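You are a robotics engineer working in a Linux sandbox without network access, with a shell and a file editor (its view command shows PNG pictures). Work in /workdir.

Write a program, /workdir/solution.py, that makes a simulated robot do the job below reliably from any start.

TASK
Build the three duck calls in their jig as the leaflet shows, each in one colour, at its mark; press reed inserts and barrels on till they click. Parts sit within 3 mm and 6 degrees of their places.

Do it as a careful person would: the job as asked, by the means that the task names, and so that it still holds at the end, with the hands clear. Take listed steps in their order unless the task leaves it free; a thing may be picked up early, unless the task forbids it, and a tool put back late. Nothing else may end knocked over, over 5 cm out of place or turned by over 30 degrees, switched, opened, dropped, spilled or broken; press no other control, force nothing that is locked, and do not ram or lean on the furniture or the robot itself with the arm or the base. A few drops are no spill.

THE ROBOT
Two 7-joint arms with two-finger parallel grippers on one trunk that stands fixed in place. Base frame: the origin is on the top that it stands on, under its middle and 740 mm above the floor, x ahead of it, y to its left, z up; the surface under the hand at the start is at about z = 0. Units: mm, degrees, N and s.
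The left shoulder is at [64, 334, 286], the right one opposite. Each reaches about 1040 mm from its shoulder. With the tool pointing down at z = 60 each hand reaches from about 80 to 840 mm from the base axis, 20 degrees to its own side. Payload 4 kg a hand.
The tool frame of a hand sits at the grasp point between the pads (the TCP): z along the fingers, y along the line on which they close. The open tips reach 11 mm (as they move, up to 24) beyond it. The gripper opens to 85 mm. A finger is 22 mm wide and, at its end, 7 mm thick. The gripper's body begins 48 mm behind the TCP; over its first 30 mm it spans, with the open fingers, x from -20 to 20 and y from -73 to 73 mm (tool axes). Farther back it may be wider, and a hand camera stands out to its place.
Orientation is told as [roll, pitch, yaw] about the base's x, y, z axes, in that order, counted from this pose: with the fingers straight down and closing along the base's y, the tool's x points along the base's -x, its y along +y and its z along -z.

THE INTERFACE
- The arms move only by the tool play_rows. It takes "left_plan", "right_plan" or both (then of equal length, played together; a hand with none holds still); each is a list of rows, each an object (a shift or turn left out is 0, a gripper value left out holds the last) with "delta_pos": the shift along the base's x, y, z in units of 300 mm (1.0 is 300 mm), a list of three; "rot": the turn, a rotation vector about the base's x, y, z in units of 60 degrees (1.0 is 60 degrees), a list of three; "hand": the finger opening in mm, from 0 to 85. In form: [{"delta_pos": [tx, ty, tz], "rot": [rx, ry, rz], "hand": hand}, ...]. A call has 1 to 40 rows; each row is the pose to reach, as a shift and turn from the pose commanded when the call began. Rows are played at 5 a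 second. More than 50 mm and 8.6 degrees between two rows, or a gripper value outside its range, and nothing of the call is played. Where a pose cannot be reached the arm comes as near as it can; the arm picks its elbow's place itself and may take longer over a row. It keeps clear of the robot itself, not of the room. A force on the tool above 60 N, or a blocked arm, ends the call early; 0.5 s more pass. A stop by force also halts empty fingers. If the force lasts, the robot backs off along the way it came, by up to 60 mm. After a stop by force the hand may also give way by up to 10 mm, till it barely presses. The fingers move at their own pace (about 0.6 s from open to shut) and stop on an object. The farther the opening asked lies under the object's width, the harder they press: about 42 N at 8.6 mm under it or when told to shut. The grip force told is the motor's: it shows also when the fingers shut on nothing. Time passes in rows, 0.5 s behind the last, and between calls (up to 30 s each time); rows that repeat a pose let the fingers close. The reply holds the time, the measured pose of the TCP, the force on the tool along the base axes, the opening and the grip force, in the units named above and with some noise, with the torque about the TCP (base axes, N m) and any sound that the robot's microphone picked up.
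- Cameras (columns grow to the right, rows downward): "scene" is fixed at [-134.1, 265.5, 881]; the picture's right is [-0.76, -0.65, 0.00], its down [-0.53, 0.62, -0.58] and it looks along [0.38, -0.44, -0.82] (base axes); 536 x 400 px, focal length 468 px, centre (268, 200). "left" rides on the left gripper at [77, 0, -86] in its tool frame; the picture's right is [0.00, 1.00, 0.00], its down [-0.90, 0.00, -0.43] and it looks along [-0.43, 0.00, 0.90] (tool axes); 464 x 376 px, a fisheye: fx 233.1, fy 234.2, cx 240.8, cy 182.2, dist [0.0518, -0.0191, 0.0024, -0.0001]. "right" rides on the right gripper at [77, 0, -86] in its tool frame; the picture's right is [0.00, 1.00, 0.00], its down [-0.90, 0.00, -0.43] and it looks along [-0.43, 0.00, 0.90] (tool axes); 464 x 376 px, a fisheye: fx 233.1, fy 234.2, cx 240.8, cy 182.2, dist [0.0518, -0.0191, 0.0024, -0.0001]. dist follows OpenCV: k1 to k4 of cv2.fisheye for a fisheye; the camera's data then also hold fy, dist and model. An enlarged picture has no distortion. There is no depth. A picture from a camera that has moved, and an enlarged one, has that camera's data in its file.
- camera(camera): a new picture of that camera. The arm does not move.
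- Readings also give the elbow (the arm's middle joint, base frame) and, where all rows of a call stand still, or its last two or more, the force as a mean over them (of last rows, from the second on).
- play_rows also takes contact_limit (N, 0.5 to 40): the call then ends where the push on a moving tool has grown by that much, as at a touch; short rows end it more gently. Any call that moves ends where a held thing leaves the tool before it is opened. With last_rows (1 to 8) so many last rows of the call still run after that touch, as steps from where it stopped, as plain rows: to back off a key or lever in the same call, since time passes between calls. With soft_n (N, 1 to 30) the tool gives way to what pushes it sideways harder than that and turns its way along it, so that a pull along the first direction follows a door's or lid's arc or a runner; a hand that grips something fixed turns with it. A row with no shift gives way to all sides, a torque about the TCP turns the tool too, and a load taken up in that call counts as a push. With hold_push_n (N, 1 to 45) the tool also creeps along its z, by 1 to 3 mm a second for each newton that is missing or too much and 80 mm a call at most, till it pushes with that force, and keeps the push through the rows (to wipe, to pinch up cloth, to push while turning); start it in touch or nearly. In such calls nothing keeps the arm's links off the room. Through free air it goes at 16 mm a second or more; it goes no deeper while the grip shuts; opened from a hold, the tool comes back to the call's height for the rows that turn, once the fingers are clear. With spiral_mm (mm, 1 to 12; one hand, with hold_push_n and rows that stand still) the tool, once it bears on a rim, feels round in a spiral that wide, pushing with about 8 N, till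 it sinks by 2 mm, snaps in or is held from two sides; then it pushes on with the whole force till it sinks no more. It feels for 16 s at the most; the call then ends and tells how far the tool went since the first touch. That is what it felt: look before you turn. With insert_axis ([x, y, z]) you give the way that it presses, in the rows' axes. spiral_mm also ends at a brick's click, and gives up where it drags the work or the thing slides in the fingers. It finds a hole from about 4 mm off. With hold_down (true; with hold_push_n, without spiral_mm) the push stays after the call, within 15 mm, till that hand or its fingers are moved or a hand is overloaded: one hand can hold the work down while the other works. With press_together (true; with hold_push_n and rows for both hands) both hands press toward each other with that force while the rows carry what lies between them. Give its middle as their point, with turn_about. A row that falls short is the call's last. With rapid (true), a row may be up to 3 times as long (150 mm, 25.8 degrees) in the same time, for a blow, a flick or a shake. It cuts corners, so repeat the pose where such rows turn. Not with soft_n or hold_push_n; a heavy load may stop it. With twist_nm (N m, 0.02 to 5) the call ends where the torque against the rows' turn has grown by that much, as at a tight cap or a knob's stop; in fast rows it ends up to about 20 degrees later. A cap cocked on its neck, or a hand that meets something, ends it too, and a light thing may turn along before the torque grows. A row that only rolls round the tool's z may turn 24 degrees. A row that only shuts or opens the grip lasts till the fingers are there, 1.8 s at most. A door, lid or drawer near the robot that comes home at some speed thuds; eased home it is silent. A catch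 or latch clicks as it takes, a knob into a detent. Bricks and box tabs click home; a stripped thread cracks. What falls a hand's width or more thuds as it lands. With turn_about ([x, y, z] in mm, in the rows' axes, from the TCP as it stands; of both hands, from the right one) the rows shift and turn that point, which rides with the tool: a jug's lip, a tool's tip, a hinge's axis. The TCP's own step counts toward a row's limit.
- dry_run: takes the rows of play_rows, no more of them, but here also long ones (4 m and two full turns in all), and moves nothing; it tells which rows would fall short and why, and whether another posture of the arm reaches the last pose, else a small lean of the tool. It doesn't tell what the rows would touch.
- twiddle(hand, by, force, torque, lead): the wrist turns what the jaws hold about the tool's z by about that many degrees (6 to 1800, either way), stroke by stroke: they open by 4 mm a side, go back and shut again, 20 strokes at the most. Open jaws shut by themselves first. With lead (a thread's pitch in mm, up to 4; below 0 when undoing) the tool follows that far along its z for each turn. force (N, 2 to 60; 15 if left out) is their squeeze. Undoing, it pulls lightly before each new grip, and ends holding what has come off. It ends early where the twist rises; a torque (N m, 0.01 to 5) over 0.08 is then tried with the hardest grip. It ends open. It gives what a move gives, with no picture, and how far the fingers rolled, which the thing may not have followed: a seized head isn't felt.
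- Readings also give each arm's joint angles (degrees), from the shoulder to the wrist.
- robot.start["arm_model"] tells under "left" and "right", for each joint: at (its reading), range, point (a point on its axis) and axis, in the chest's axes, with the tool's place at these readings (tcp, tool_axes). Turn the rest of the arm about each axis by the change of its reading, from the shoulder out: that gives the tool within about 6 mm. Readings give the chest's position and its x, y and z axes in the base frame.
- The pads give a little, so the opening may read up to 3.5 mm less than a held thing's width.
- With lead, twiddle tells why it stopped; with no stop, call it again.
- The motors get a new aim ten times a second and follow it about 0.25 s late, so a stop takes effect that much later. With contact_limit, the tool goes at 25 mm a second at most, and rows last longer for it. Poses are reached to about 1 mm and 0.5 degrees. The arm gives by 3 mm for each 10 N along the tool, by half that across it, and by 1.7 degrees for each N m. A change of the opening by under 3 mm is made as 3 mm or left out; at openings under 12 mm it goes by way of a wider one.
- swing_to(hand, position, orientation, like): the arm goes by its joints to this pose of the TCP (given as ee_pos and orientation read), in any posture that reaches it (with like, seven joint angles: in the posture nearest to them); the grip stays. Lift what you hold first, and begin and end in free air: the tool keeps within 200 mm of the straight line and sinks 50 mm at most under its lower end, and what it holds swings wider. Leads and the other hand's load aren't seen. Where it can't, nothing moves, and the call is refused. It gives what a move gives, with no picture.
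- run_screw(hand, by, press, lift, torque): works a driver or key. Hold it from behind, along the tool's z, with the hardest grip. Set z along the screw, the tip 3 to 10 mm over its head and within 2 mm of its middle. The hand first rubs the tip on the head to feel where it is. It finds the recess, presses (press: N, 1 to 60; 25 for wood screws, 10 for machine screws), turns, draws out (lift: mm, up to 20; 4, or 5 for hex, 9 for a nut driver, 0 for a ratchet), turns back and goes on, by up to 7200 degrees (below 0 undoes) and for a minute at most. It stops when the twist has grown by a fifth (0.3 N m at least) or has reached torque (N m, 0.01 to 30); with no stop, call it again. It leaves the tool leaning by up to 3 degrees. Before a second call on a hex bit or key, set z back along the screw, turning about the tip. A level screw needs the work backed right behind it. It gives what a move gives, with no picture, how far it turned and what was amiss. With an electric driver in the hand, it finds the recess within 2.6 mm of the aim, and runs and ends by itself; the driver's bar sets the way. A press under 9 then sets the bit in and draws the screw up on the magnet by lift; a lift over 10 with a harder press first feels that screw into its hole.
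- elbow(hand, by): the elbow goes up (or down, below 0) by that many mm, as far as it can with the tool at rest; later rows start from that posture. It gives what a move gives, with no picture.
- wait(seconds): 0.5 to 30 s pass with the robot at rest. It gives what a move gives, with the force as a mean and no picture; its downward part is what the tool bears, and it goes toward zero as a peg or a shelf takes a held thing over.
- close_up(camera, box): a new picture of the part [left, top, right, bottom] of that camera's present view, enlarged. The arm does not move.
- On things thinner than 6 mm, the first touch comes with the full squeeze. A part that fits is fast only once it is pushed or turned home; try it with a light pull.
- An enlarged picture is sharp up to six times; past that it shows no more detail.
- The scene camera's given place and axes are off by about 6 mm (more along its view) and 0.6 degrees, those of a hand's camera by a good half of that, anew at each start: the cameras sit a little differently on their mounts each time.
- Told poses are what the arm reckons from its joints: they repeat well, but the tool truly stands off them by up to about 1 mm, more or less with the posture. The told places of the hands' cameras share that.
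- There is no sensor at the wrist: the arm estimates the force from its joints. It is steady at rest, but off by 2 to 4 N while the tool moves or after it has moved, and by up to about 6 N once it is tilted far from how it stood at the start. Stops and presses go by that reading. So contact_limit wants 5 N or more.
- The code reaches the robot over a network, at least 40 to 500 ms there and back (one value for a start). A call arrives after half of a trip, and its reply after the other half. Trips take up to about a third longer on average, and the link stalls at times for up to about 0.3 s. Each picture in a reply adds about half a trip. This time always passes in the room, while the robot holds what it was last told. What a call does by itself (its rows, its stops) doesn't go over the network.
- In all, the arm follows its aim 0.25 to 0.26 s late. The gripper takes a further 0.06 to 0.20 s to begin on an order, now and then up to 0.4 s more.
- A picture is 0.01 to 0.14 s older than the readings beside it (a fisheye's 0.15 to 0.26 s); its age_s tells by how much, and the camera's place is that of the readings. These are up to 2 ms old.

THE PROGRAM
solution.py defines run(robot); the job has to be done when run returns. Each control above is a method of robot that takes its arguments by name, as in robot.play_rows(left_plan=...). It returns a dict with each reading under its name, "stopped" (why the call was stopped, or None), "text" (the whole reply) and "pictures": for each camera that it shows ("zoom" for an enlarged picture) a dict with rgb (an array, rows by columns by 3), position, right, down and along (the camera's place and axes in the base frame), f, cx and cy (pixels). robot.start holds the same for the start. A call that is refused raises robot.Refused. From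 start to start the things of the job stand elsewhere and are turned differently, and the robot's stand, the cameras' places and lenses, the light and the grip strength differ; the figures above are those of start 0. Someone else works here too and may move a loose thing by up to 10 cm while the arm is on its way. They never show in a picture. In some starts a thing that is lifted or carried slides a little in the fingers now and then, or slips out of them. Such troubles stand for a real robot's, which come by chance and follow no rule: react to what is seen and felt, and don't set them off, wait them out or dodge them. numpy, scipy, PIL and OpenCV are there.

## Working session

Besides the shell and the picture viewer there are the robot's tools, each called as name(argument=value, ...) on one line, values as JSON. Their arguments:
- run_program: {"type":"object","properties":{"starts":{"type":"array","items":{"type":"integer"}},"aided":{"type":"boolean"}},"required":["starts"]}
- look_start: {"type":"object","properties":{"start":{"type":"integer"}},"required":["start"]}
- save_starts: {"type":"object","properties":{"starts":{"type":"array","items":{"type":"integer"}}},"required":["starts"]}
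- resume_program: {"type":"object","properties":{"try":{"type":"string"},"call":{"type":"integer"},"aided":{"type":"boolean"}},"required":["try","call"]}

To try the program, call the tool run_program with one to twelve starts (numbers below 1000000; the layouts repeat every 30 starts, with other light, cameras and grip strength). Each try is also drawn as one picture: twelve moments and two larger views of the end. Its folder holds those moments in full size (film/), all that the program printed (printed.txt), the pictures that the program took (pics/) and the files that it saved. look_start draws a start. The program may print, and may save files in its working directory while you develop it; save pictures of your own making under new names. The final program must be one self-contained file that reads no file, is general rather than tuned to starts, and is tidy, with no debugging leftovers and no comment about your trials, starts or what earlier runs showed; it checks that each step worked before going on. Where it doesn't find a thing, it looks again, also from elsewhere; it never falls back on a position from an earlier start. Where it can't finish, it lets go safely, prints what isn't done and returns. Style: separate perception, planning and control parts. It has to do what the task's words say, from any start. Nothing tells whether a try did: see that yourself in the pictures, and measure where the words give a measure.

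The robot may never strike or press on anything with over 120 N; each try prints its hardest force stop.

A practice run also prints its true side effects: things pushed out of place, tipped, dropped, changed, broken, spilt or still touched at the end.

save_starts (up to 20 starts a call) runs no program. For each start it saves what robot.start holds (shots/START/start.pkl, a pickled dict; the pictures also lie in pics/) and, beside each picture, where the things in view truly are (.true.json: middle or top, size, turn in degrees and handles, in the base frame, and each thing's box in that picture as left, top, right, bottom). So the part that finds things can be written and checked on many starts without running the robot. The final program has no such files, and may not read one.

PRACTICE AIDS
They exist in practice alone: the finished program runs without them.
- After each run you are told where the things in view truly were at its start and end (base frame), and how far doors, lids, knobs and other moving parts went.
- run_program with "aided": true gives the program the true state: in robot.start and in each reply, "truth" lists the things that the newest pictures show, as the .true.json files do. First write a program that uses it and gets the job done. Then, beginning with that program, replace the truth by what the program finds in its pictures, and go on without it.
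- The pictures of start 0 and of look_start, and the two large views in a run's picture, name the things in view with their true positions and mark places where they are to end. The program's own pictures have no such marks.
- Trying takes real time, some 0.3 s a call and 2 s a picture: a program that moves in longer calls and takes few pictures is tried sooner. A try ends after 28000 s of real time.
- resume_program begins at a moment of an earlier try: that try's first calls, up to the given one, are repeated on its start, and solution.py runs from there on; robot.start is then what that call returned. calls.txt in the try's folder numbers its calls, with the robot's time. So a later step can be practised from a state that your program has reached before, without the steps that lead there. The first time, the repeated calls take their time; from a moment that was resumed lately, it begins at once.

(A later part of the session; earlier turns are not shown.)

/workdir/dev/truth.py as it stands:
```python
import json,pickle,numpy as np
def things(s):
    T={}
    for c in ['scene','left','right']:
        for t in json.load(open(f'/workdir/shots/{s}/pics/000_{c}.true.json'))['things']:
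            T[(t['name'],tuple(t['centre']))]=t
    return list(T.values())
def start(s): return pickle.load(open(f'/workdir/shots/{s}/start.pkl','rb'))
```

```bash
cd /workdir; cat src/g_job.py
```

```text
# ======================================================================================
# Control: getting about and looking
# ======================================================================================

# Where the left hand looks at the table from (x, y, yaw); the right hand mirrors it. Each view is made of tiles.
STATIONS = ((230, 500, -90), (310, 330, 90), (230, 40, 90), (400, 190, -90))
MORE_STATIONS = ((90, 590, -30), (430, 500, -120), (200, 180, 170), (470, 60, 120))
TILES = [(x, y, x + 130, y + 130) for y in (2, 112) for x in (56, 176, 296)]


class Rig:
    """Both arms with their cameras."""

    def __init__(self, robot, scene):
        self.link = Link(robot)
        self.hands = {side: Hand(side, self.link) for side in SIDES}
        self.arms = {side: ArmModel(side, robot.start) for side in SIDES}
        self.cameras = {side: Camera(side, robot.start) for side in SIDES}
        self.planner = Planner(self.arms, scene)

    def rise(self, hand):
        if origin(hand.pose)[2] < HIGH - 5:
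            hand.go(self.arms[hand.side].raised(hand.pose, HIGH), rest=0)

    def swing(self, side, posture):
        """Go to a posture high over the table, in swings short enough to stay near their chords."""
        hand, arm = self.hands[side], self.arms[side]
        if np.linalg.norm(origin(hand.pose) - origin(arm.pose(posture))) < 4 and np.abs(hand.posture - posture).max() < 12:
            return
        self.rise(hand)
        start = hand.posture
        count = int(np.abs(posture - start)[:6].max() / 60) + 1
        for t in np.arange(1, count + 1) / count:
            q = start + t * (posture - start)
            pose = arm.pose(q)
            hand.swing(at_height(pose, max(origin(pose)[2], HIGH)), q)

    def travel(self, side, posture):
        """Bring one arm to a posture, with the other out of its way. Returns its hand."""
        for other in SIDES:
            if other != side:
                self.swing(other, self.planner.parked[other])
        self.rise(self.hands[side])
        if self.planner.swing_room(side, posture, self.hands[side].posture) < 0:
            self.swing(side, self.planner.parked[side])
        self.swing(side, posture)
        return self.hands[side]

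    def park(self):
        for hand in self.hands.values():
            self.rise(hand)
        for side in sorted(SIDES, key=lambda side: -origin(self.hands[side].pose)[1] * self.arms[side].outward):
            self.swing(side, self.planner.parked[side])

    def robot_spheres(self):
        rods = [rod for side in SIDES for rod in self.arms[side].rods(self.hands[side].posture)[:4]]
        centres, radii = rod_spheres([*MAST, *rods])
        for hand in self.hands.values():
            spheres = hand_spheres(hand.opening)
            centres, radii = np.vstack([centres, placed(hand.pose, spheres[:, :3])]), np.r_[radii, spheres[:, 3]]
        return centres, radii

    def look(self, hand, points, tag=""):
        """An enlarged view of the points."""
        camera = self.cameras[hand.side]
        return View(camera, hand.pose, [hand.zoom(camera.box(hand.pose, points))], self.robot_spheres())

    def survey(self, stations):
        """Wide views of the table from high up, with each hand in turn."""
        views = []
        for side in SIDES:
            outward, camera, shots = self.arms[side].outward, self.cameras[side], []
            for x, y, yaw in stations:
                hand = self.travel(side, self.planner.hover_posture(side, tool_pose((x, y * outward, HIGH), yaw=yaw * outward)))
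                hand.set_fingers(85)
                shots.append((hand.pose, [hand.zoom(box) for box in TILES], self.robot_spheres()))
            if camera.table is None:
                camera.learn_table([picture for _, pictures, _ in shots for picture in pictures])
            views += [View(camera, *shot) for shot in shots]
        return views

    def study(self, *regions, sides=SIDES, tag=""):
        """For each region (a set of points), close views from two sides and two heights."""
        place, views = np.vstack(regions).mean(0), [[] for _ in regions]
        options = {side: self.planner.viewpoints(side, place) for side in sides}
        side = min(options, key=lambda side: options[side][0])
        for posture, poses in options[side][1]:
            hand = self.travel(side, posture)
            for pose in poses:
                hand.go(pose, opening=85, rest=2)
                for seen, points in zip(views, regions):
                    seen.append(self.look(hand, points, tag))
        return views


class Stocktaker:
    """Keeps the scene up to date."""

    def __init__(self, rig, scene):
        self.rig, self.scene = rig, scene
        self.calibrated = False

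    def calibrate_cameras(self):
        """View the jig and the shut fingers with each hand, and fit the cameras to that."""
        jig, seen = self.scene.jig, []
        for side, hand in self.rig.hands.items():
            views, = self.rig.study(placed(jig.pose, JIG.corners), sides=[side], tag="jig")
            hand.set_fingers(0)
            fingers = Thing("fingers", FINGER_FACES, hand.pose)
            finger_view = self.rig.look(hand, placed(fingers.pose, FINGER_FACES.corners), "fingers")
            pose = calibrate(self.rig.cameras[side], jig, views, fingers, finger_view)
            if pose is None:
                self.scene.jig = None
                raise Trouble(f"the {side} camera's views of the jig don't agree")
            seen.append(pose)
        mean = blend(*seen, 0.5)
        jig.pose = shift(origin(mean) * (1, 1, 0)) @ turn(Z, heading(mean[:3, 0]))
        self.calibrated = True

    def examine(self, part, place):
        """Look closely for a part at a place. If it isn't there, it is left without a pose."""
        reach = part.shape.length / 2 + 22
        views, = self.rig.study(place + lattice((-reach, reach), (-reach, reach), (-reach / 3, reach / 3)), tag="study " + part.name)
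        part.pose = None
        if views and self.scene.examine(views, part, place):
            self.scene.adopt(part)

    def track_down(self, part, views):
        """Examine a part where it seems to be, and then wherever else the views suggest."""
        if part.pose is not None:
            self.examine(part, part.middle)
        if part.pose is None:
            for place in self.scene.likely_places(views, part):
                self.examine(part, place)
                if part.pose is not None:
                    break

    def take_stock(self, doubted=()):
        """Find everything anew, with a close look at the doubted parts; look from more places for what doesn't show."""
        scene, views = self.scene, []
        for stations in (STATIONS, MORE_STATIONS):
            views += self.rig.survey(stations)
            scene.find_leaflet(views)
            if scene.leaflet and not scene.jig:
                scene.find_jig(views)
            if not scene.jig:
                continue
            scene.find_parts(views)
            if not self.calibrated:
                self.calibrate_cameras()
                scene.find_parts(views)
            if scene.block and any(part.kind is INSERT for part in scene.loose):
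                scene.read_block(*self.rig.study(placed(scene.block.pose, BLOCK.corners * (1, 1, 3.7)), tag="block"))
            for part in scene.loose:
                if part.pose is None or part in doubted:
                    self.track_down(part, views)
            if all(part.pose is not None for part in scene.parts):
                return
        if not scene.jig:
            raise Trouble("the jig or the leaflet wasn't found")

    def check(self, kind):
        """Measure the calls' top parts of one kind. Returns those that aren't home after all."""
        parts = [call[-1] for call in self.scene.calls.values() if call and call[-1].kind is kind]
        regions = [placed(part.pose, kind.shape.middle + 1.4 * (kind.shape.corners - kind.shape.middle)) for part in parts]
        for part, views in zip(parts, self.rig.study(*regions, tag="check") if parts else []):
            self.scene.verify(views, part)
        return [part for part in parts if part in self.scene.loose]


# ======================================================================================
# Control: handling one part
# ======================================================================================

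HOVER = 45.0    # how high over its call a part is looked at
TOUCH = 9.0     # the push at which a part stands on something
SEATING = 15.0  # the push that seats a part after its click
PRESS = 40.0    # the hardest push for a click
REGRIPS = 2     # how often the fingers move up when no click comes
FEELING = (((0, 0),),  # where to try after each look: along the pads, and across them
           ((0, 0), (1.6, 0), (-1.6, 0)),
           ((0, 0), (3.2, 0), (-3.2, 0), (0, 1.6), (0, -1.6), (4.8, 0), (-4.8, 0), (2, 1.6), (-2, 1.6), (2, -1.6), (-2, -1.6)))


class Errand:
    """One hand takes one part along a plan."""

    def __init__(self, rig, scene, part, plan):
        self.rig, self.scene, self.part, self.plan = rig, scene, part, plan
        self.kind, self.hand = part.kind, rig.hands[plan.side]
        self.held = None      # the part's pose in the tool frame
        self.taken_at = None  # the tool's pose at the grasp
        self.backed = True    # the part stands on something, so the fingers may open
        self.touched = False  # a touch has told how high it is

    @property
    def pose(self):
        return self.hand.pose @ self.held

    @property
    def rest(self):
        """How far above home the part is."""
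        return origin(self.pose)[2] - self.kind.home

    @property
    def holding(self):
        return abs(self.hand.opening - self.plan.hold.width) < 2.5

    def tool_for(self, pose):
        return pose @ inverse(self.held)

    def require_hold(self):
        if not self.holding:
            raise Trouble(f"the {self.part.name} isn't between the fingers")

    def perform(self, action):
        """Go to the part and act on it. Whatever happens, the hand ends empty and clear of it."""
        self.rig.travel(self.plan.side, self.plan.posture)
        self.locate()
        try:
            action(self)
        except Exception:
            if not self.backed and self.holding:
                self.put_back()
            raise
        finally:
            self.let_go()

    def locate(self):
        """Hover over the part and look at it till the hand stands right."""
        part = self.part
        for _ in range(3):
            before = part.pose
            self.hand.go(backed_off(part.pose @ self.plan.grip), opening=self.plan.hold.opening, rest=2)
            points = placed(part.pose, part.shape.corners)
            view = self.rig.look(self.hand, np.vstack([points + (9, 9, 0), points - (9, 9, 0)]), "pick")
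            if not self.scene.find_near(view, part) or np.linalg.norm(rotvec_between(before, part.pose)) > 20:
                break
            if np.linalg.norm(origin(part.pose) - origin(before)) < 6:
                return
        raise Trouble(f"the {part.name} isn't where it was")

    def feel_towards(self, tool):
        """Move with care. The force reading is rough, so only a second stop counts as a touch."""
        for _ in range(2):
            stopped = self.hand.move(tool, step=10, contact_limit=8)["stopped"]
            if not stopped or np.linalg.norm(origin(self.hand.pose - tool)) < 2:
                return
            note("stopped short", origin(self.hand.pose - tool), self.hand.push)
        raise Trouble(f"the fingers met something on the way to the {self.part.name}")

    def grasp(self):
        hand, part = self.hand, self.part
        grasp = part.pose @ self.plan.grip
        hand.tare()
        for stage in (backed_off(grasp, 45), backed_off(grasp, 8), grasp):
            self.feel_towards(stage)
        hand.set_fingers(self.plan.hold.width + 4)
        hand.set_fingers(0)
        note("grip", hand.opening, origin(hand.pose) - origin(grasp), hand.push)
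        self.require_hold()
        part.pose = shift(-hand.pose[:3, 1] * local(hand.pose, part.middle)[1]) @ part.pose
        self.held, self.taken_at = inverse(hand.pose) @ part.pose, hand.pose

    def carry(self):
        hand, route = self.hand, self.plan.route
        self.backed = self.part.pressed = False
        hand.go(shift(25 * Z) @ hand.pose, step=10, rest=0)
        hand.go(at_height(hand.pose, origin(route[0])[2]), *route[1:], step=28, rest=0)
        self.require_hold()

    def set_down(self, tool):
        """Lower the tool from above till the part touches down. It should at this pose, but may hang lower."""
        self.hand.move(at_height(tool, origin(self.hand.pose)[2]), shift(80 * Z) @ tool, step=15)
        self.hand.tare()
        for _ in range(2):
            self.hand.move(shift(-4 * Z) @ tool, step=3, contact_limit=6)
        note("set down", origin(self.hand.pose - tool), self.hand.push)
        self.backed = True

    def put_back(self):
        hand, route = self.hand, self.plan.route
        nearest = np.argmin(np.linalg.norm(origin(route - hand.pose), axis=1)
                            + np.linalg.norm(rotvec_between(route, hand.pose), axis=1))
        hand.move(at_height(hand.pose, origin(route[0])[2]), *route[nearest::-1], step=28)
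        self.set_down(self.taken_at)

    def ease_off(self):
        """Give way till the hand hardly pushes."""
        for _ in range(4):
            if np.linalg.norm(self.hand.push) < 5 or not self.holding:
                break
            self.hand.nudge(self.hand.push * (GIVE / 2, GIVE / 2, GIVE) * 0.9)

    def let_go(self):
        hand = self.hand
        self.ease_off()
        hand.set_fingers(max(self.plan.hold.opening, min(hand.opening + 8, 85)))
        hand.go(backed_off(hand.pose), step=15, rest=2)

    def grip_higher(self):
        """Take a part that stands in its call a little higher up."""
        hand = self.hand
        self.ease_off()
        pose = self.pose
        hand.set_fingers(self.plan.hold.width + 6)
        hand.go(shift(3.5 * Z) @ hand.pose, rest=2)
        hand.set_fingers(0)
        self.require_hold()
        self.held = inverse(hand.pose) @ pose
        hand.tare()

    def sight(self):
        """From above the goal, see how the part sits in the hand. Returns the goal as this hand sees it."""
        hand, part, goal = self.hand, self.part, self.plan.goal
        hand.go(self.tool_for(at_height(goal, self.kind.entry + HOVER)), step=15, rest=2)
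        self.require_hold()
        part.pose = self.pose
        ring = circle(origin(goal) * (1, 1, 0) + 22 * Z, 50, 8)[0]
        view = self.rig.look(hand, np.vstack([placed(part.pose, part.shape.corners), ring]), "hover")
        seen = fit_held(view, part, hand.pose, hand.opening, self.touched)
        if seen is None:
            raise Trouble(f"the {part.name} has turned in the fingers")
        self.held = inverse(hand.pose) @ seen
        return self.scene.seen_goal(view, goal)

    def lower(self, goal):
        """Lower the part into its call, as far as it goes without pressing."""
        hand, kind = self.hand, self.kind
        hand.go(self.tool_for(at_height(goal, kind.entry + 15)), step=12)
        for height in (9, 3):
            hand.nudge(origin(at_height(goal, kind.entry + height) - self.pose) * (0.6, 0.6, 1))
        hand.tare()
        way = (origin(goal - self.pose) + kind.tight * Z) * (0.5, 0.5, 1)
        hand.move(shift(way) @ hand.pose, step=3, contact_limit=7)
        note("lowered", origin(self.pose - goal), hand.push)

    def push_down(self, depth):
        """Push the part down till it clicks or stops, at most till it is depth above home."""
        hand, kind, link = self.hand, self.kind, self.rig.link
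        link.clicked = False
        for _ in range(50):
            limit = PRESS if kind.clicks and self.rest < kind.tight else TOUCH
            if hand.push[2] > (SEATING if link.clicked else limit) or self.rest < depth or not self.holding:
                break
            hand.nudge(-2 * Z)
        self.part.pressed |= link.clicked
        note("pressed", origin(self.pose - self.plan.goal), hand.push, link.clicked)
        self.require_hold()
        self.backed = link.clicked or self.rest < max(kind.tight - 3, 3.5, depth + 3)

    def press(self, depth):
        """Push the part down. Where a hard push gives no click, the fingertips may rest on the call, so they move up."""
        def stalled():
            return self.backed and not self.part.pressed and self.hand.push[2] > PRESS

        self.push_down(depth)
        for _ in range(REGRIPS):
            if stalled():
                self.grip_higher()
                self.push_down(depth)
        self.part.pressed |= stalled()

    def heed_touch(self):
        """The ledge that the part stands on tells how far it has slid in the fingers."""
        foot = origin(self.pose)[2]
        slid = min((foot - ledge for ledge in self.kind.ledges), key=lambda slid: abs(slid - 1))
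        self.touched = -6 < slid < 12
        if self.touched:
            self.held = inverse(self.hand.pose) @ shift(-slid * Z) @ self.pose

    def put_on(self, depth=-8.0):
        """Carry the part to its call and put it on; where it meets a rim, look again and feel around."""
        if self.held is None:
            self.grasp()
        self.carry()
        for offsets in FEELING:
            goal = self.sight()
            for offset in offsets:
                self.lower(shift(level_axes(self.hand.pose)[:3, :2] @ offset) @ goal)
                self.press(depth)
                if self.backed:
                    return
            self.heed_touch()
        raise Trouble(f"the {self.part.name} doesn't go on")

    def stand_on(self):
        """Put the part on only till it stands in its call."""
        self.put_on(self.kind.tight - 1)

    def press_home(self):
        """Turn a part that stands in its call to face the right way, and press it home."""
        self.grasp()
        foot = origin(self.pose)
        turned = [*(self.plan.route[1:] @ self.held), self.plan.goal]
        self.hand.go(*(self.tool_for(moved_to(pose, foot)) for pose in turned))
        self.hand.tare()
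        self.press(-8.0)
        if not self.backed:
            self.put_on()

    def lay_down(self):
        self.grasp()
        self.carry()
        self.set_down(self.tool_for(self.plan.goal))

    def stroke(self):
        hand, touch = self.hand, self.part.pose @ self.plan.grip
        hand.go(backed_off(touch, 20), shift(8 * Z) @ touch, step=12)
        hand.tare()
        if not hand.move(shift(-6 * Z) @ touch, step=2, contact_limit=5)["stopped"]:
            raise Trouble(f"the {self.part.name} isn't under the fingertips")
        hand.nudge(-1.5 * Z)
        note("roll", origin(hand.pose - touch), hand.push)
        hand.move(shift(origin(self.plan.route[1] - self.plan.route[0])) @ hand.pose, step=3, rest=2)
        note("rolled", origin(hand.pose - touch), hand.push)
        hand.go(shift(10 * Z) @ hand.pose, step=3)


# ======================================================================================
# Control: the job
# ======================================================================================

STEPS = 10    # errands for one part, before the other calls get their turn
TROUBLES = 3  # the same for errands that go wrong in a row
ROUNDS = 4    # turns that each call gets in one step of the leaflet


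class Job:
    def __init__(self, robot):
        self.scene = Scene()
        self.rig = Rig(robot, self.scene)
        self.stocktaker = Stocktaker(self.rig, self.scene)
        self.up_to_date = False
        self.doubted = []

    def waiting(self, kind):
        """The colours of the calls whose next part is of this kind."""
        return [colour for colour, call in self.scene.calls.items() if len(call) == KINDS.index(kind)]

    def candidates(self, kind, colour):
        """The loose parts that can go on a call next, the nearest first."""
        parts = [part for part in self.scene.loose
                 if part.kind is kind and part.colour in (colour, "brass") and part.pose is not None]
        return sorted(parts, key=lambda part: np.linalg.norm(part.middle - origin(self.scene.home(kind, colour))))

    def options(self, part, colour, variety, stuck):
        """Errands that bring a part nearer to its place: a plan or None, and what is done.

        The most direct comes first, unless the job is stuck there.
        """
        planner, kind, home = self.rig.planner, part.kind, self.scene.home(part.kind, colour)
        goals = home[None] if kind.keyed and part.upright else home @ turn(Z, np.arange(0, 360, 30.0))
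        if kind.clicks and self.scene.place_of(part):
            yield from ((planner.transfer(part, goals, awkward, variety), Errand.press_home) for awkward in (False, True))
            return
        action = Errand.stand_on if kind.keyed and not part.upright else Errand.put_on
        direct = planner.transfer(part, goals, False, variety), action
        if not stuck:
            yield direct
        if not (part.upright and part.kind is INSERT):
            yield planner.detour(part, goals, variety), Errand.lay_down
        yield direct
        if part.lying:
            yield planner.way_out(part, goals), Errand.stroke
        yield planner.transfer(part, goals, True, variety), action

    def advance(self, kind, colour, variety, stuck):
        """Bring a call's next part home, or nearer to it. Returns whether there was a way."""
        options = ((part, *option) for part in self.candidates(kind, colour)
                   for option in self.options(part, colour, variety, stuck))
        part, plan, action = next((option for option in options if option[1]), (None,) * 3)
        if plan is None:
            note("TROUBLE no way", kind.name, colour, len(self.candidates(kind, colour)))
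            return False
        self.doubted = [other for other in self.scene.loose if other.name == part.name]
        note("==", part.name, plan.side, plan.cost, action.__name__, tool_angles(part.pose @ plan.grip), tool_angles(plan.goal @ plan.grip))
        errand = Errand(self.rig, self.scene, part, plan)
        errand.perform(action)
        part.pose = plan.goal
        if action in (Errand.put_on, Errand.press_home):
            if self.scene.shows(self.rig.look(errand.hand, placed(part.pose, part.shape.corners * 1.3), "done"), part):
                self.scene.adopt(part)
            if part in self.scene.loose:
                raise Trouble(f"the {part.name} isn't home")
        else:
            self.stocktaker.examine(part, part.middle)
            if part.pose is None:
                raise Trouble(f"the {part.name} isn't where it was left")
        return True

    def build(self, kind, colour, patience):
        """Give a call its next part; after any trouble, take stock and try again."""
        troubles = 0
        for _ in range(STEPS):
            try:
                if not self.up_to_date:
                    self.stocktaker.take_stock(self.doubted)
                    self.up_to_date = True
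                if colour not in self.waiting(kind) or troubles == TROUBLES:
                    return
                if not self.advance(kind, colour, variety=2.0 * (troubles + patience), stuck=troubles == TROUBLES - 1):
                    return
                troubles = 0
            except Trouble as trouble:
                print(f"{colour} call: {trouble}")
                note("TROUBLE", self.rig.link.readings["clock"], trouble)
                self.up_to_date, troubles = False, troubles + 1
                if troubles > TROUBLES:
                    return

    def stage(self, kind):
        """One step of the leaflet, for all the calls that are ready for it."""
        for patience in range(ROUNDS):
            for colour in self.waiting(kind):
                self.build(kind, colour, patience)
            try:
                self.doubted = self.stocktaker.check(kind)
                if not self.waiting(kind):
                    return
            except Trouble as trouble:
                print(f"Checking the {kind.name}s: {trouble}")
            note("TROUBLE check", [p.name for p in self.doubted])
            self.up_to_date = False

    def work(self):
        try:
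            self.rig.park()
            for kind in KINDS:
                self.stage(kind)
            self.rig.park()
        except Exception as error:  # errands let go by themselves, so the hands are empty here
            print(f"Stopped: {error}")
        self.report()

    def report(self):
        for colour, call in self.scene.calls.items():
            if len(call) < len(KINDS):
                print(f"Not done: the {colour} call lacks its {', '.join(kind.name for kind in KINDS[len(call):])}.")


def run(robot):
    Job(robot).work()
```

```bash
cd /workdir; sed -n 50,112p runs/043_start117/notes.txt | cut -c1-200; ls runs/043_start117 runs/043_start117/film; cat dev/lab.py
```

```text
slots [0.84 0.   0.   0.   0.64 0.   0.   0.   0.48]
slot orange 1.18 [ 0.42 -0.32  0.  ] 0.34 11.53
slot green 1.09 [ 0.64 -0.28  0.  ] -0.59 10.59
slot white 1.11 [0.42 0.04 0.  ] -2.32 8.87
== orange bell left 0.66 put_on [   0.    0. -120.] [   0.      0.   -119.93]
pic 62 pick t 283.3
near orange bell 1.18 [ 0.48 -0.13  0.  ] [0. 0. 0.]
grip 19.1 [0.3  0.06 0.29] [-0.6  0.1  1.6]
  heard 297.7 thud stopped in row 15 (left hand): the held thing left the tool; the commanded pose is now the measured one
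TROUBLE 301.6 the left hand ended 1 mm short: stopped in row 15 (left hand): the held thing left the tool; the commanded pose is now the measured one
leaflet 0.5 [570.    65.82   0.  ]
block 0.83
orange bell 0.42 0.2 [ 360.33 -125.23    0.  ]
orange bell 0.41 0.2 [ 353.92 -114.52    0.  ]
green bell 0.8 0.38 [437.23 530.37   0.  ]
green bell 0.39 0.29 [ 210.92 -170.85    0.  ]
white bell 0.69 0.59 [ 95.9  215.14   0.  ]
white bell 0.38 0.12 [499.67  46.27   0.  ]
brass band 0.82 0.62 [ 118.04 -216.72    0.  ]
brass band 0.6 0.63 [215.5   39.76   0.  ]
brass band 0.56 0.75 [ 330.05 -258.1     0.  ]
brass band 0.28 0.33 [ 387.98 -171.      0.  ]
orange barrel 0.64 0.78 [ 354.54 -111.66   17.78]
orange barrel 0.38 0.29 [ 384.91 -160.18   17.78]
green barrel 0.86 0.68 [ 222.47 -160.06   17.78]
green barrel 0.52 0.13 [465.51 594.42  17.78]
white barrel 0.83 0.79 [527.41  66.85  17.78]
white barrel 0.48 0.36 [488.13  22.47  17.78]
pic 111 block t 417.9
slots [0.87 0.   0.   0.   0.62 0.   0.   0.   0.46]
slot orange 1.13 [ 0.58 -0.16  0.  ] 0.34 11.3
slot green 1.07 [ 0.76 -0.13  0.  ] 0.1 11.05
slot white 1.08 [0.4  0.23 0.  ] -1.29 9.66
likely orange bell [(0.68, array([342., 153.,  37.]))]
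pic 115 study orange bell t 467.3
examine orange bell [0.82 0.47 0.43 0.42] [1.23 0.66 0.56 1.3  0.68 0.46] 0.65 (array([340.53, 154.27,  33.86]), array([ 0.64,  0.77, -0.09]), array([-0.05, -0.07, -1.  ]))
leaflet 0.59 [564.61  66.38   0.  ]
block 0.79
orange bell 0.37 0.23 [ 357.05 -119.4     0.  ]
orange bell 0.3 0.23 [ 389.27 -172.34    0.  ]
green bell 0.84 0.58 [438.44 531.37   0.  ]
green bell 0.42 0.29 [ 181.69 -219.71    0.  ]
white bell 0.71 0.63 [ 95.93 215.29   0.  ]
white bell 0.41 0.19 [514.5   49.61   0.  ]
brass band 0.85 0.65 [ 118.15 -216.81    0.  ]
brass band 0.7 0.75 [ 330.15 -258.1     0.  ]
brass band 0.69 0.63 [215.7   40.79   0.  ]
brass band 0.29 0.0 [ 27.64 389.36   0.  ]
orange barrel 0.71 0.78 [ 353.77 -106.29   17.78]
orange barrel 0.43 0.34 [ 384.29 -162.63   17.78]
green barrel 0.87 0.71 [ 220.42 -160.76   17.78]
green barrel 0.52 0.27 [433.39 514.65  17.78]
white barrel 0.87 0.82 [525.89  67.61  17.78]
white barrel 0.49 0.34 [482.7   26.4   17.78]
pic 167 block t 613.8
slots [0.87 0.   0.   0.   0.62 0.   0.   0.   0.48]
slot orange 1.2 [ 0.49 -0.06  0.  ] 0.22 11.26
slot green 1.11 [ 0.67 -0.02  0.  ] -0.94 10.1
slot white 1.12 [ 0.26  0.16 -0.  ] -1.43 9.61
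likely orange bell [(0.66, array([342., 153.,  37.]))]
pic 171 study orange bell t 664.1
examine orange bell [0.59 0.43 0.4  0.36] [0.84 0.49 0.47 1.03 0.48 0.5 ] 0.49 (array([342.66, 152.34,  34.74]), array([ 0.34,  0.94, -0.02]), array([-0.01, -0.02, -1.  ]))
TROUBLE no way bell orange 0
runs/043_start117:
calls.txt
film
film.png
log.pkl
notes.txt
pics
printed.txt
solution.py

runs/043_start117/film:
00_0s.png
01_63s.png
02_152s.png
03_261s.png
04_411s.png
05_680s.png
06_1053s.png
07_1326s.png
08_1647s.png
09_2028s.png
10_2510s.png
11_3065s.png
import sys,time,glob,pickle,json; sys.path.insert(0,'/workdir/dev')
from truth import *
exec(''.join(open(f).read() for f in sorted(glob.glob('/workdir/src/[a-g]_*.py'))))
np.set_printoptions(precision=2,suppress=True,linewidth=170)
_s=open('/workdir/dev/plantest.py').read(); exec(_s[_s.index('def truthworld'):_s.index("if __name__")])
def truth_of(s):
    s%=30; return truthworld({(t['name'],tuple(t['centre'])):t for u in (s,s+30) if u<50 for t in things(u)}.values())
def unpack(p): p=dict(p); p['rgb']=cv2.imdecode(p['rgb'],1); return p
def rgb_of(v):
    a,b,l=(v.image+[*v.camera.table,np.log(150)]).transpose(2,0,1); g=l-.3*a+.1*b
    return (np.clip(np.exp(np.dstack([g-b,g,g+a]))-6,0,255)*v.filled[...,None]).astype(np.uint8)
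def sheet(ims,nc=3,name='a',w=464):
    ims=[cv2.resize(i,(w,int(w*ims[0].shape[0]/ims[0].shape[1])),interpolation=cv2.INTER_AREA) for i in ims]
    while len(ims)%nc: ims.append(np.zeros_like(ims[0]))
    cv2.imwrite(f'/workdir/view/{name}.png',np.vstack([np.hstack(ims[i:i+nc]) for i in range(0,len(ims),nc)]))
def spheres_of(arms,r):
    C,R=rod_spheres([*MAST,*(rod for h in SIDES for rod in arms[h].rods(np.array(r[h+'_joint angles']))[:4])])
    for h in SIDES:
        S=hand_spheres(r[h+'_grip_width']); C=np.vstack([C,placed(tool_pose(r[h+'_ee_pos'],*r[h+'_orientation']),S[:,:3])]); R=np.r_[R,S[:,3]]
    return C,R
def load_survey(run):
    st,out=pickle.load(open(run+'/survey.pkl','rb')); cams={h:Camera(h,st) for h in SIDES}; arms={h:ArmModel(h,st) for h in SIDES}
    for h in SIDES: cams[h].learn_table([unpack(p) for k,p,r in out if k==h])
    return [View(cams[out[i][0]],[unpack(p) for k,p,r in out[i:i+6]],spheres_of(arms,out[i][2])) for i in range(0,48,6)],cams
def draw(v,things,im=None,others=()):
    im=rgb_of(v) if im is None else im
    for t in things:
        for p in visible_edges(v,t,[o for o in others if o is not t]).pixels: cv2.circle(im,(p*16).astype(int),9,(255,0,255),-1,cv2.LINE_AA,4)
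    return im
def note(*a): print(*[round(float(v), 2) if isinstance(v, (float, np.floating)) else v for v in a])
class Run:
    def __init__(s,d):
        s.start,s.log=pickle.load(open(glob.glob(f'/workdir/runs/{d}*')[0]+'/log.pkl','rb')); s.arms={h:ArmModel(h,s.start) for h in SIDES}; s.cams={h:Camera(h,s.start) for h in SIDES}
        for e in s.log:
            if 'table' in e: s.cams[e['side']].table=e['table']; s.cams[e['side']].correction=e['corr']
    def tags(s,tag): return [i for i,e in enumerate(s.log) if e['tag']==tag]
    def view(s,i,n=1): e=s.log[i]; return View(s.cams[e['side']],s.tool(i),[unpack(x['pic']) for x in s.log[i:i+n]],spheres_of(s.arms,e['r']))
    def survey(s,first=0): return [s.view(i,6) for i in range(first,first+48,6)]
    def tool(s,i): e=s.log[i]; return tool_pose(e['r'][e['side']+'_ee_pos'],*e['r'][e['side']+'_orientation'])
    def rgb(s,i): return unpack(s.log[i]['pic'])['rgb'][:,:,::-1].copy()
    def things(s,i):
        sh={'leaflet':LEAFLET,'jig':JIG,'block':BLOCK,**{k.name:k.shape for k in KINDS}}; kk={k.name:k for k in KINDS}
        return [Thing(n,sh[n.split()[-1]],p,kk.get(n.split()[-1]),n.split()[0]) for n,p in s.log[i]['things']]
QUIET=[False]
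def note(*a):
    if not QUIET[0]: print(*[round(float(v), 2) if isinstance(v, (float, np.floating)) else v for v in a])
def gray(m): return cv2.cvtColor(m,cv2.COLOR_GRAY2BGR)
def survey_run(d,first=0):
    R=Run(d)
    for h in SIDES:
        if R.cams[h].table is None: R.cams[h].learn_table([unpack(e['pic']) for e in R.log[:48] if e['side']==h])
    return R
def recal(R):
    out={}
    for i in R.tags('fingers'):
        side=R.log[i]['side']; idx=[k for k in R.tags('jig') if R.log[k]['side']==side][:4]
        if not idx or side in out: continue
        R.cams[side].correction=np.eye(4); jig=[t for t in R.things(idx[0]) if t.name=='jig'][0]
        out[side]=calibrate(R.cams[side],jig,[R.view(k) for k in idx],Thing('f',FINGER_FACES,R.tool(i)),R.view(i))
    return out
def scene_at(R,i):
    e=R.log[i]; S=Scene(); S.sockets=e['sockets']
    for t in R.things(i):
        if t.name=='leaflet': S.leaflet=t; t.berth=8
        if t.name=='jig': S.jig=t
        if t.name=='reed block': S.block=t
    for p,(pose,pr) in zip(S.parts,e['parts']): p.pose,p.pressed=pose,pr
    S.calls={c:[S.parts[k] for k in v] for c,v in e['calls'].items()}
    return S
def groups(R,prefix):
    out=[]
    for i,e in enumerate(R.log):
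        if e['tag'].startswith(prefix):
            if out and out[-1][-1]==i-1 and R.log[i-1]['tag']==e['tag'] and (not prefix.startswith('study') or len(out[-1])<4): out[-1].append(i)
            else: out.append([i])
    return out
def first_plan(J,k,c):
    return next(((p,*o) for p in J.candidates(k,c) for o in J.options(p,c,0,False) if o[0]),(None,)*3)
```

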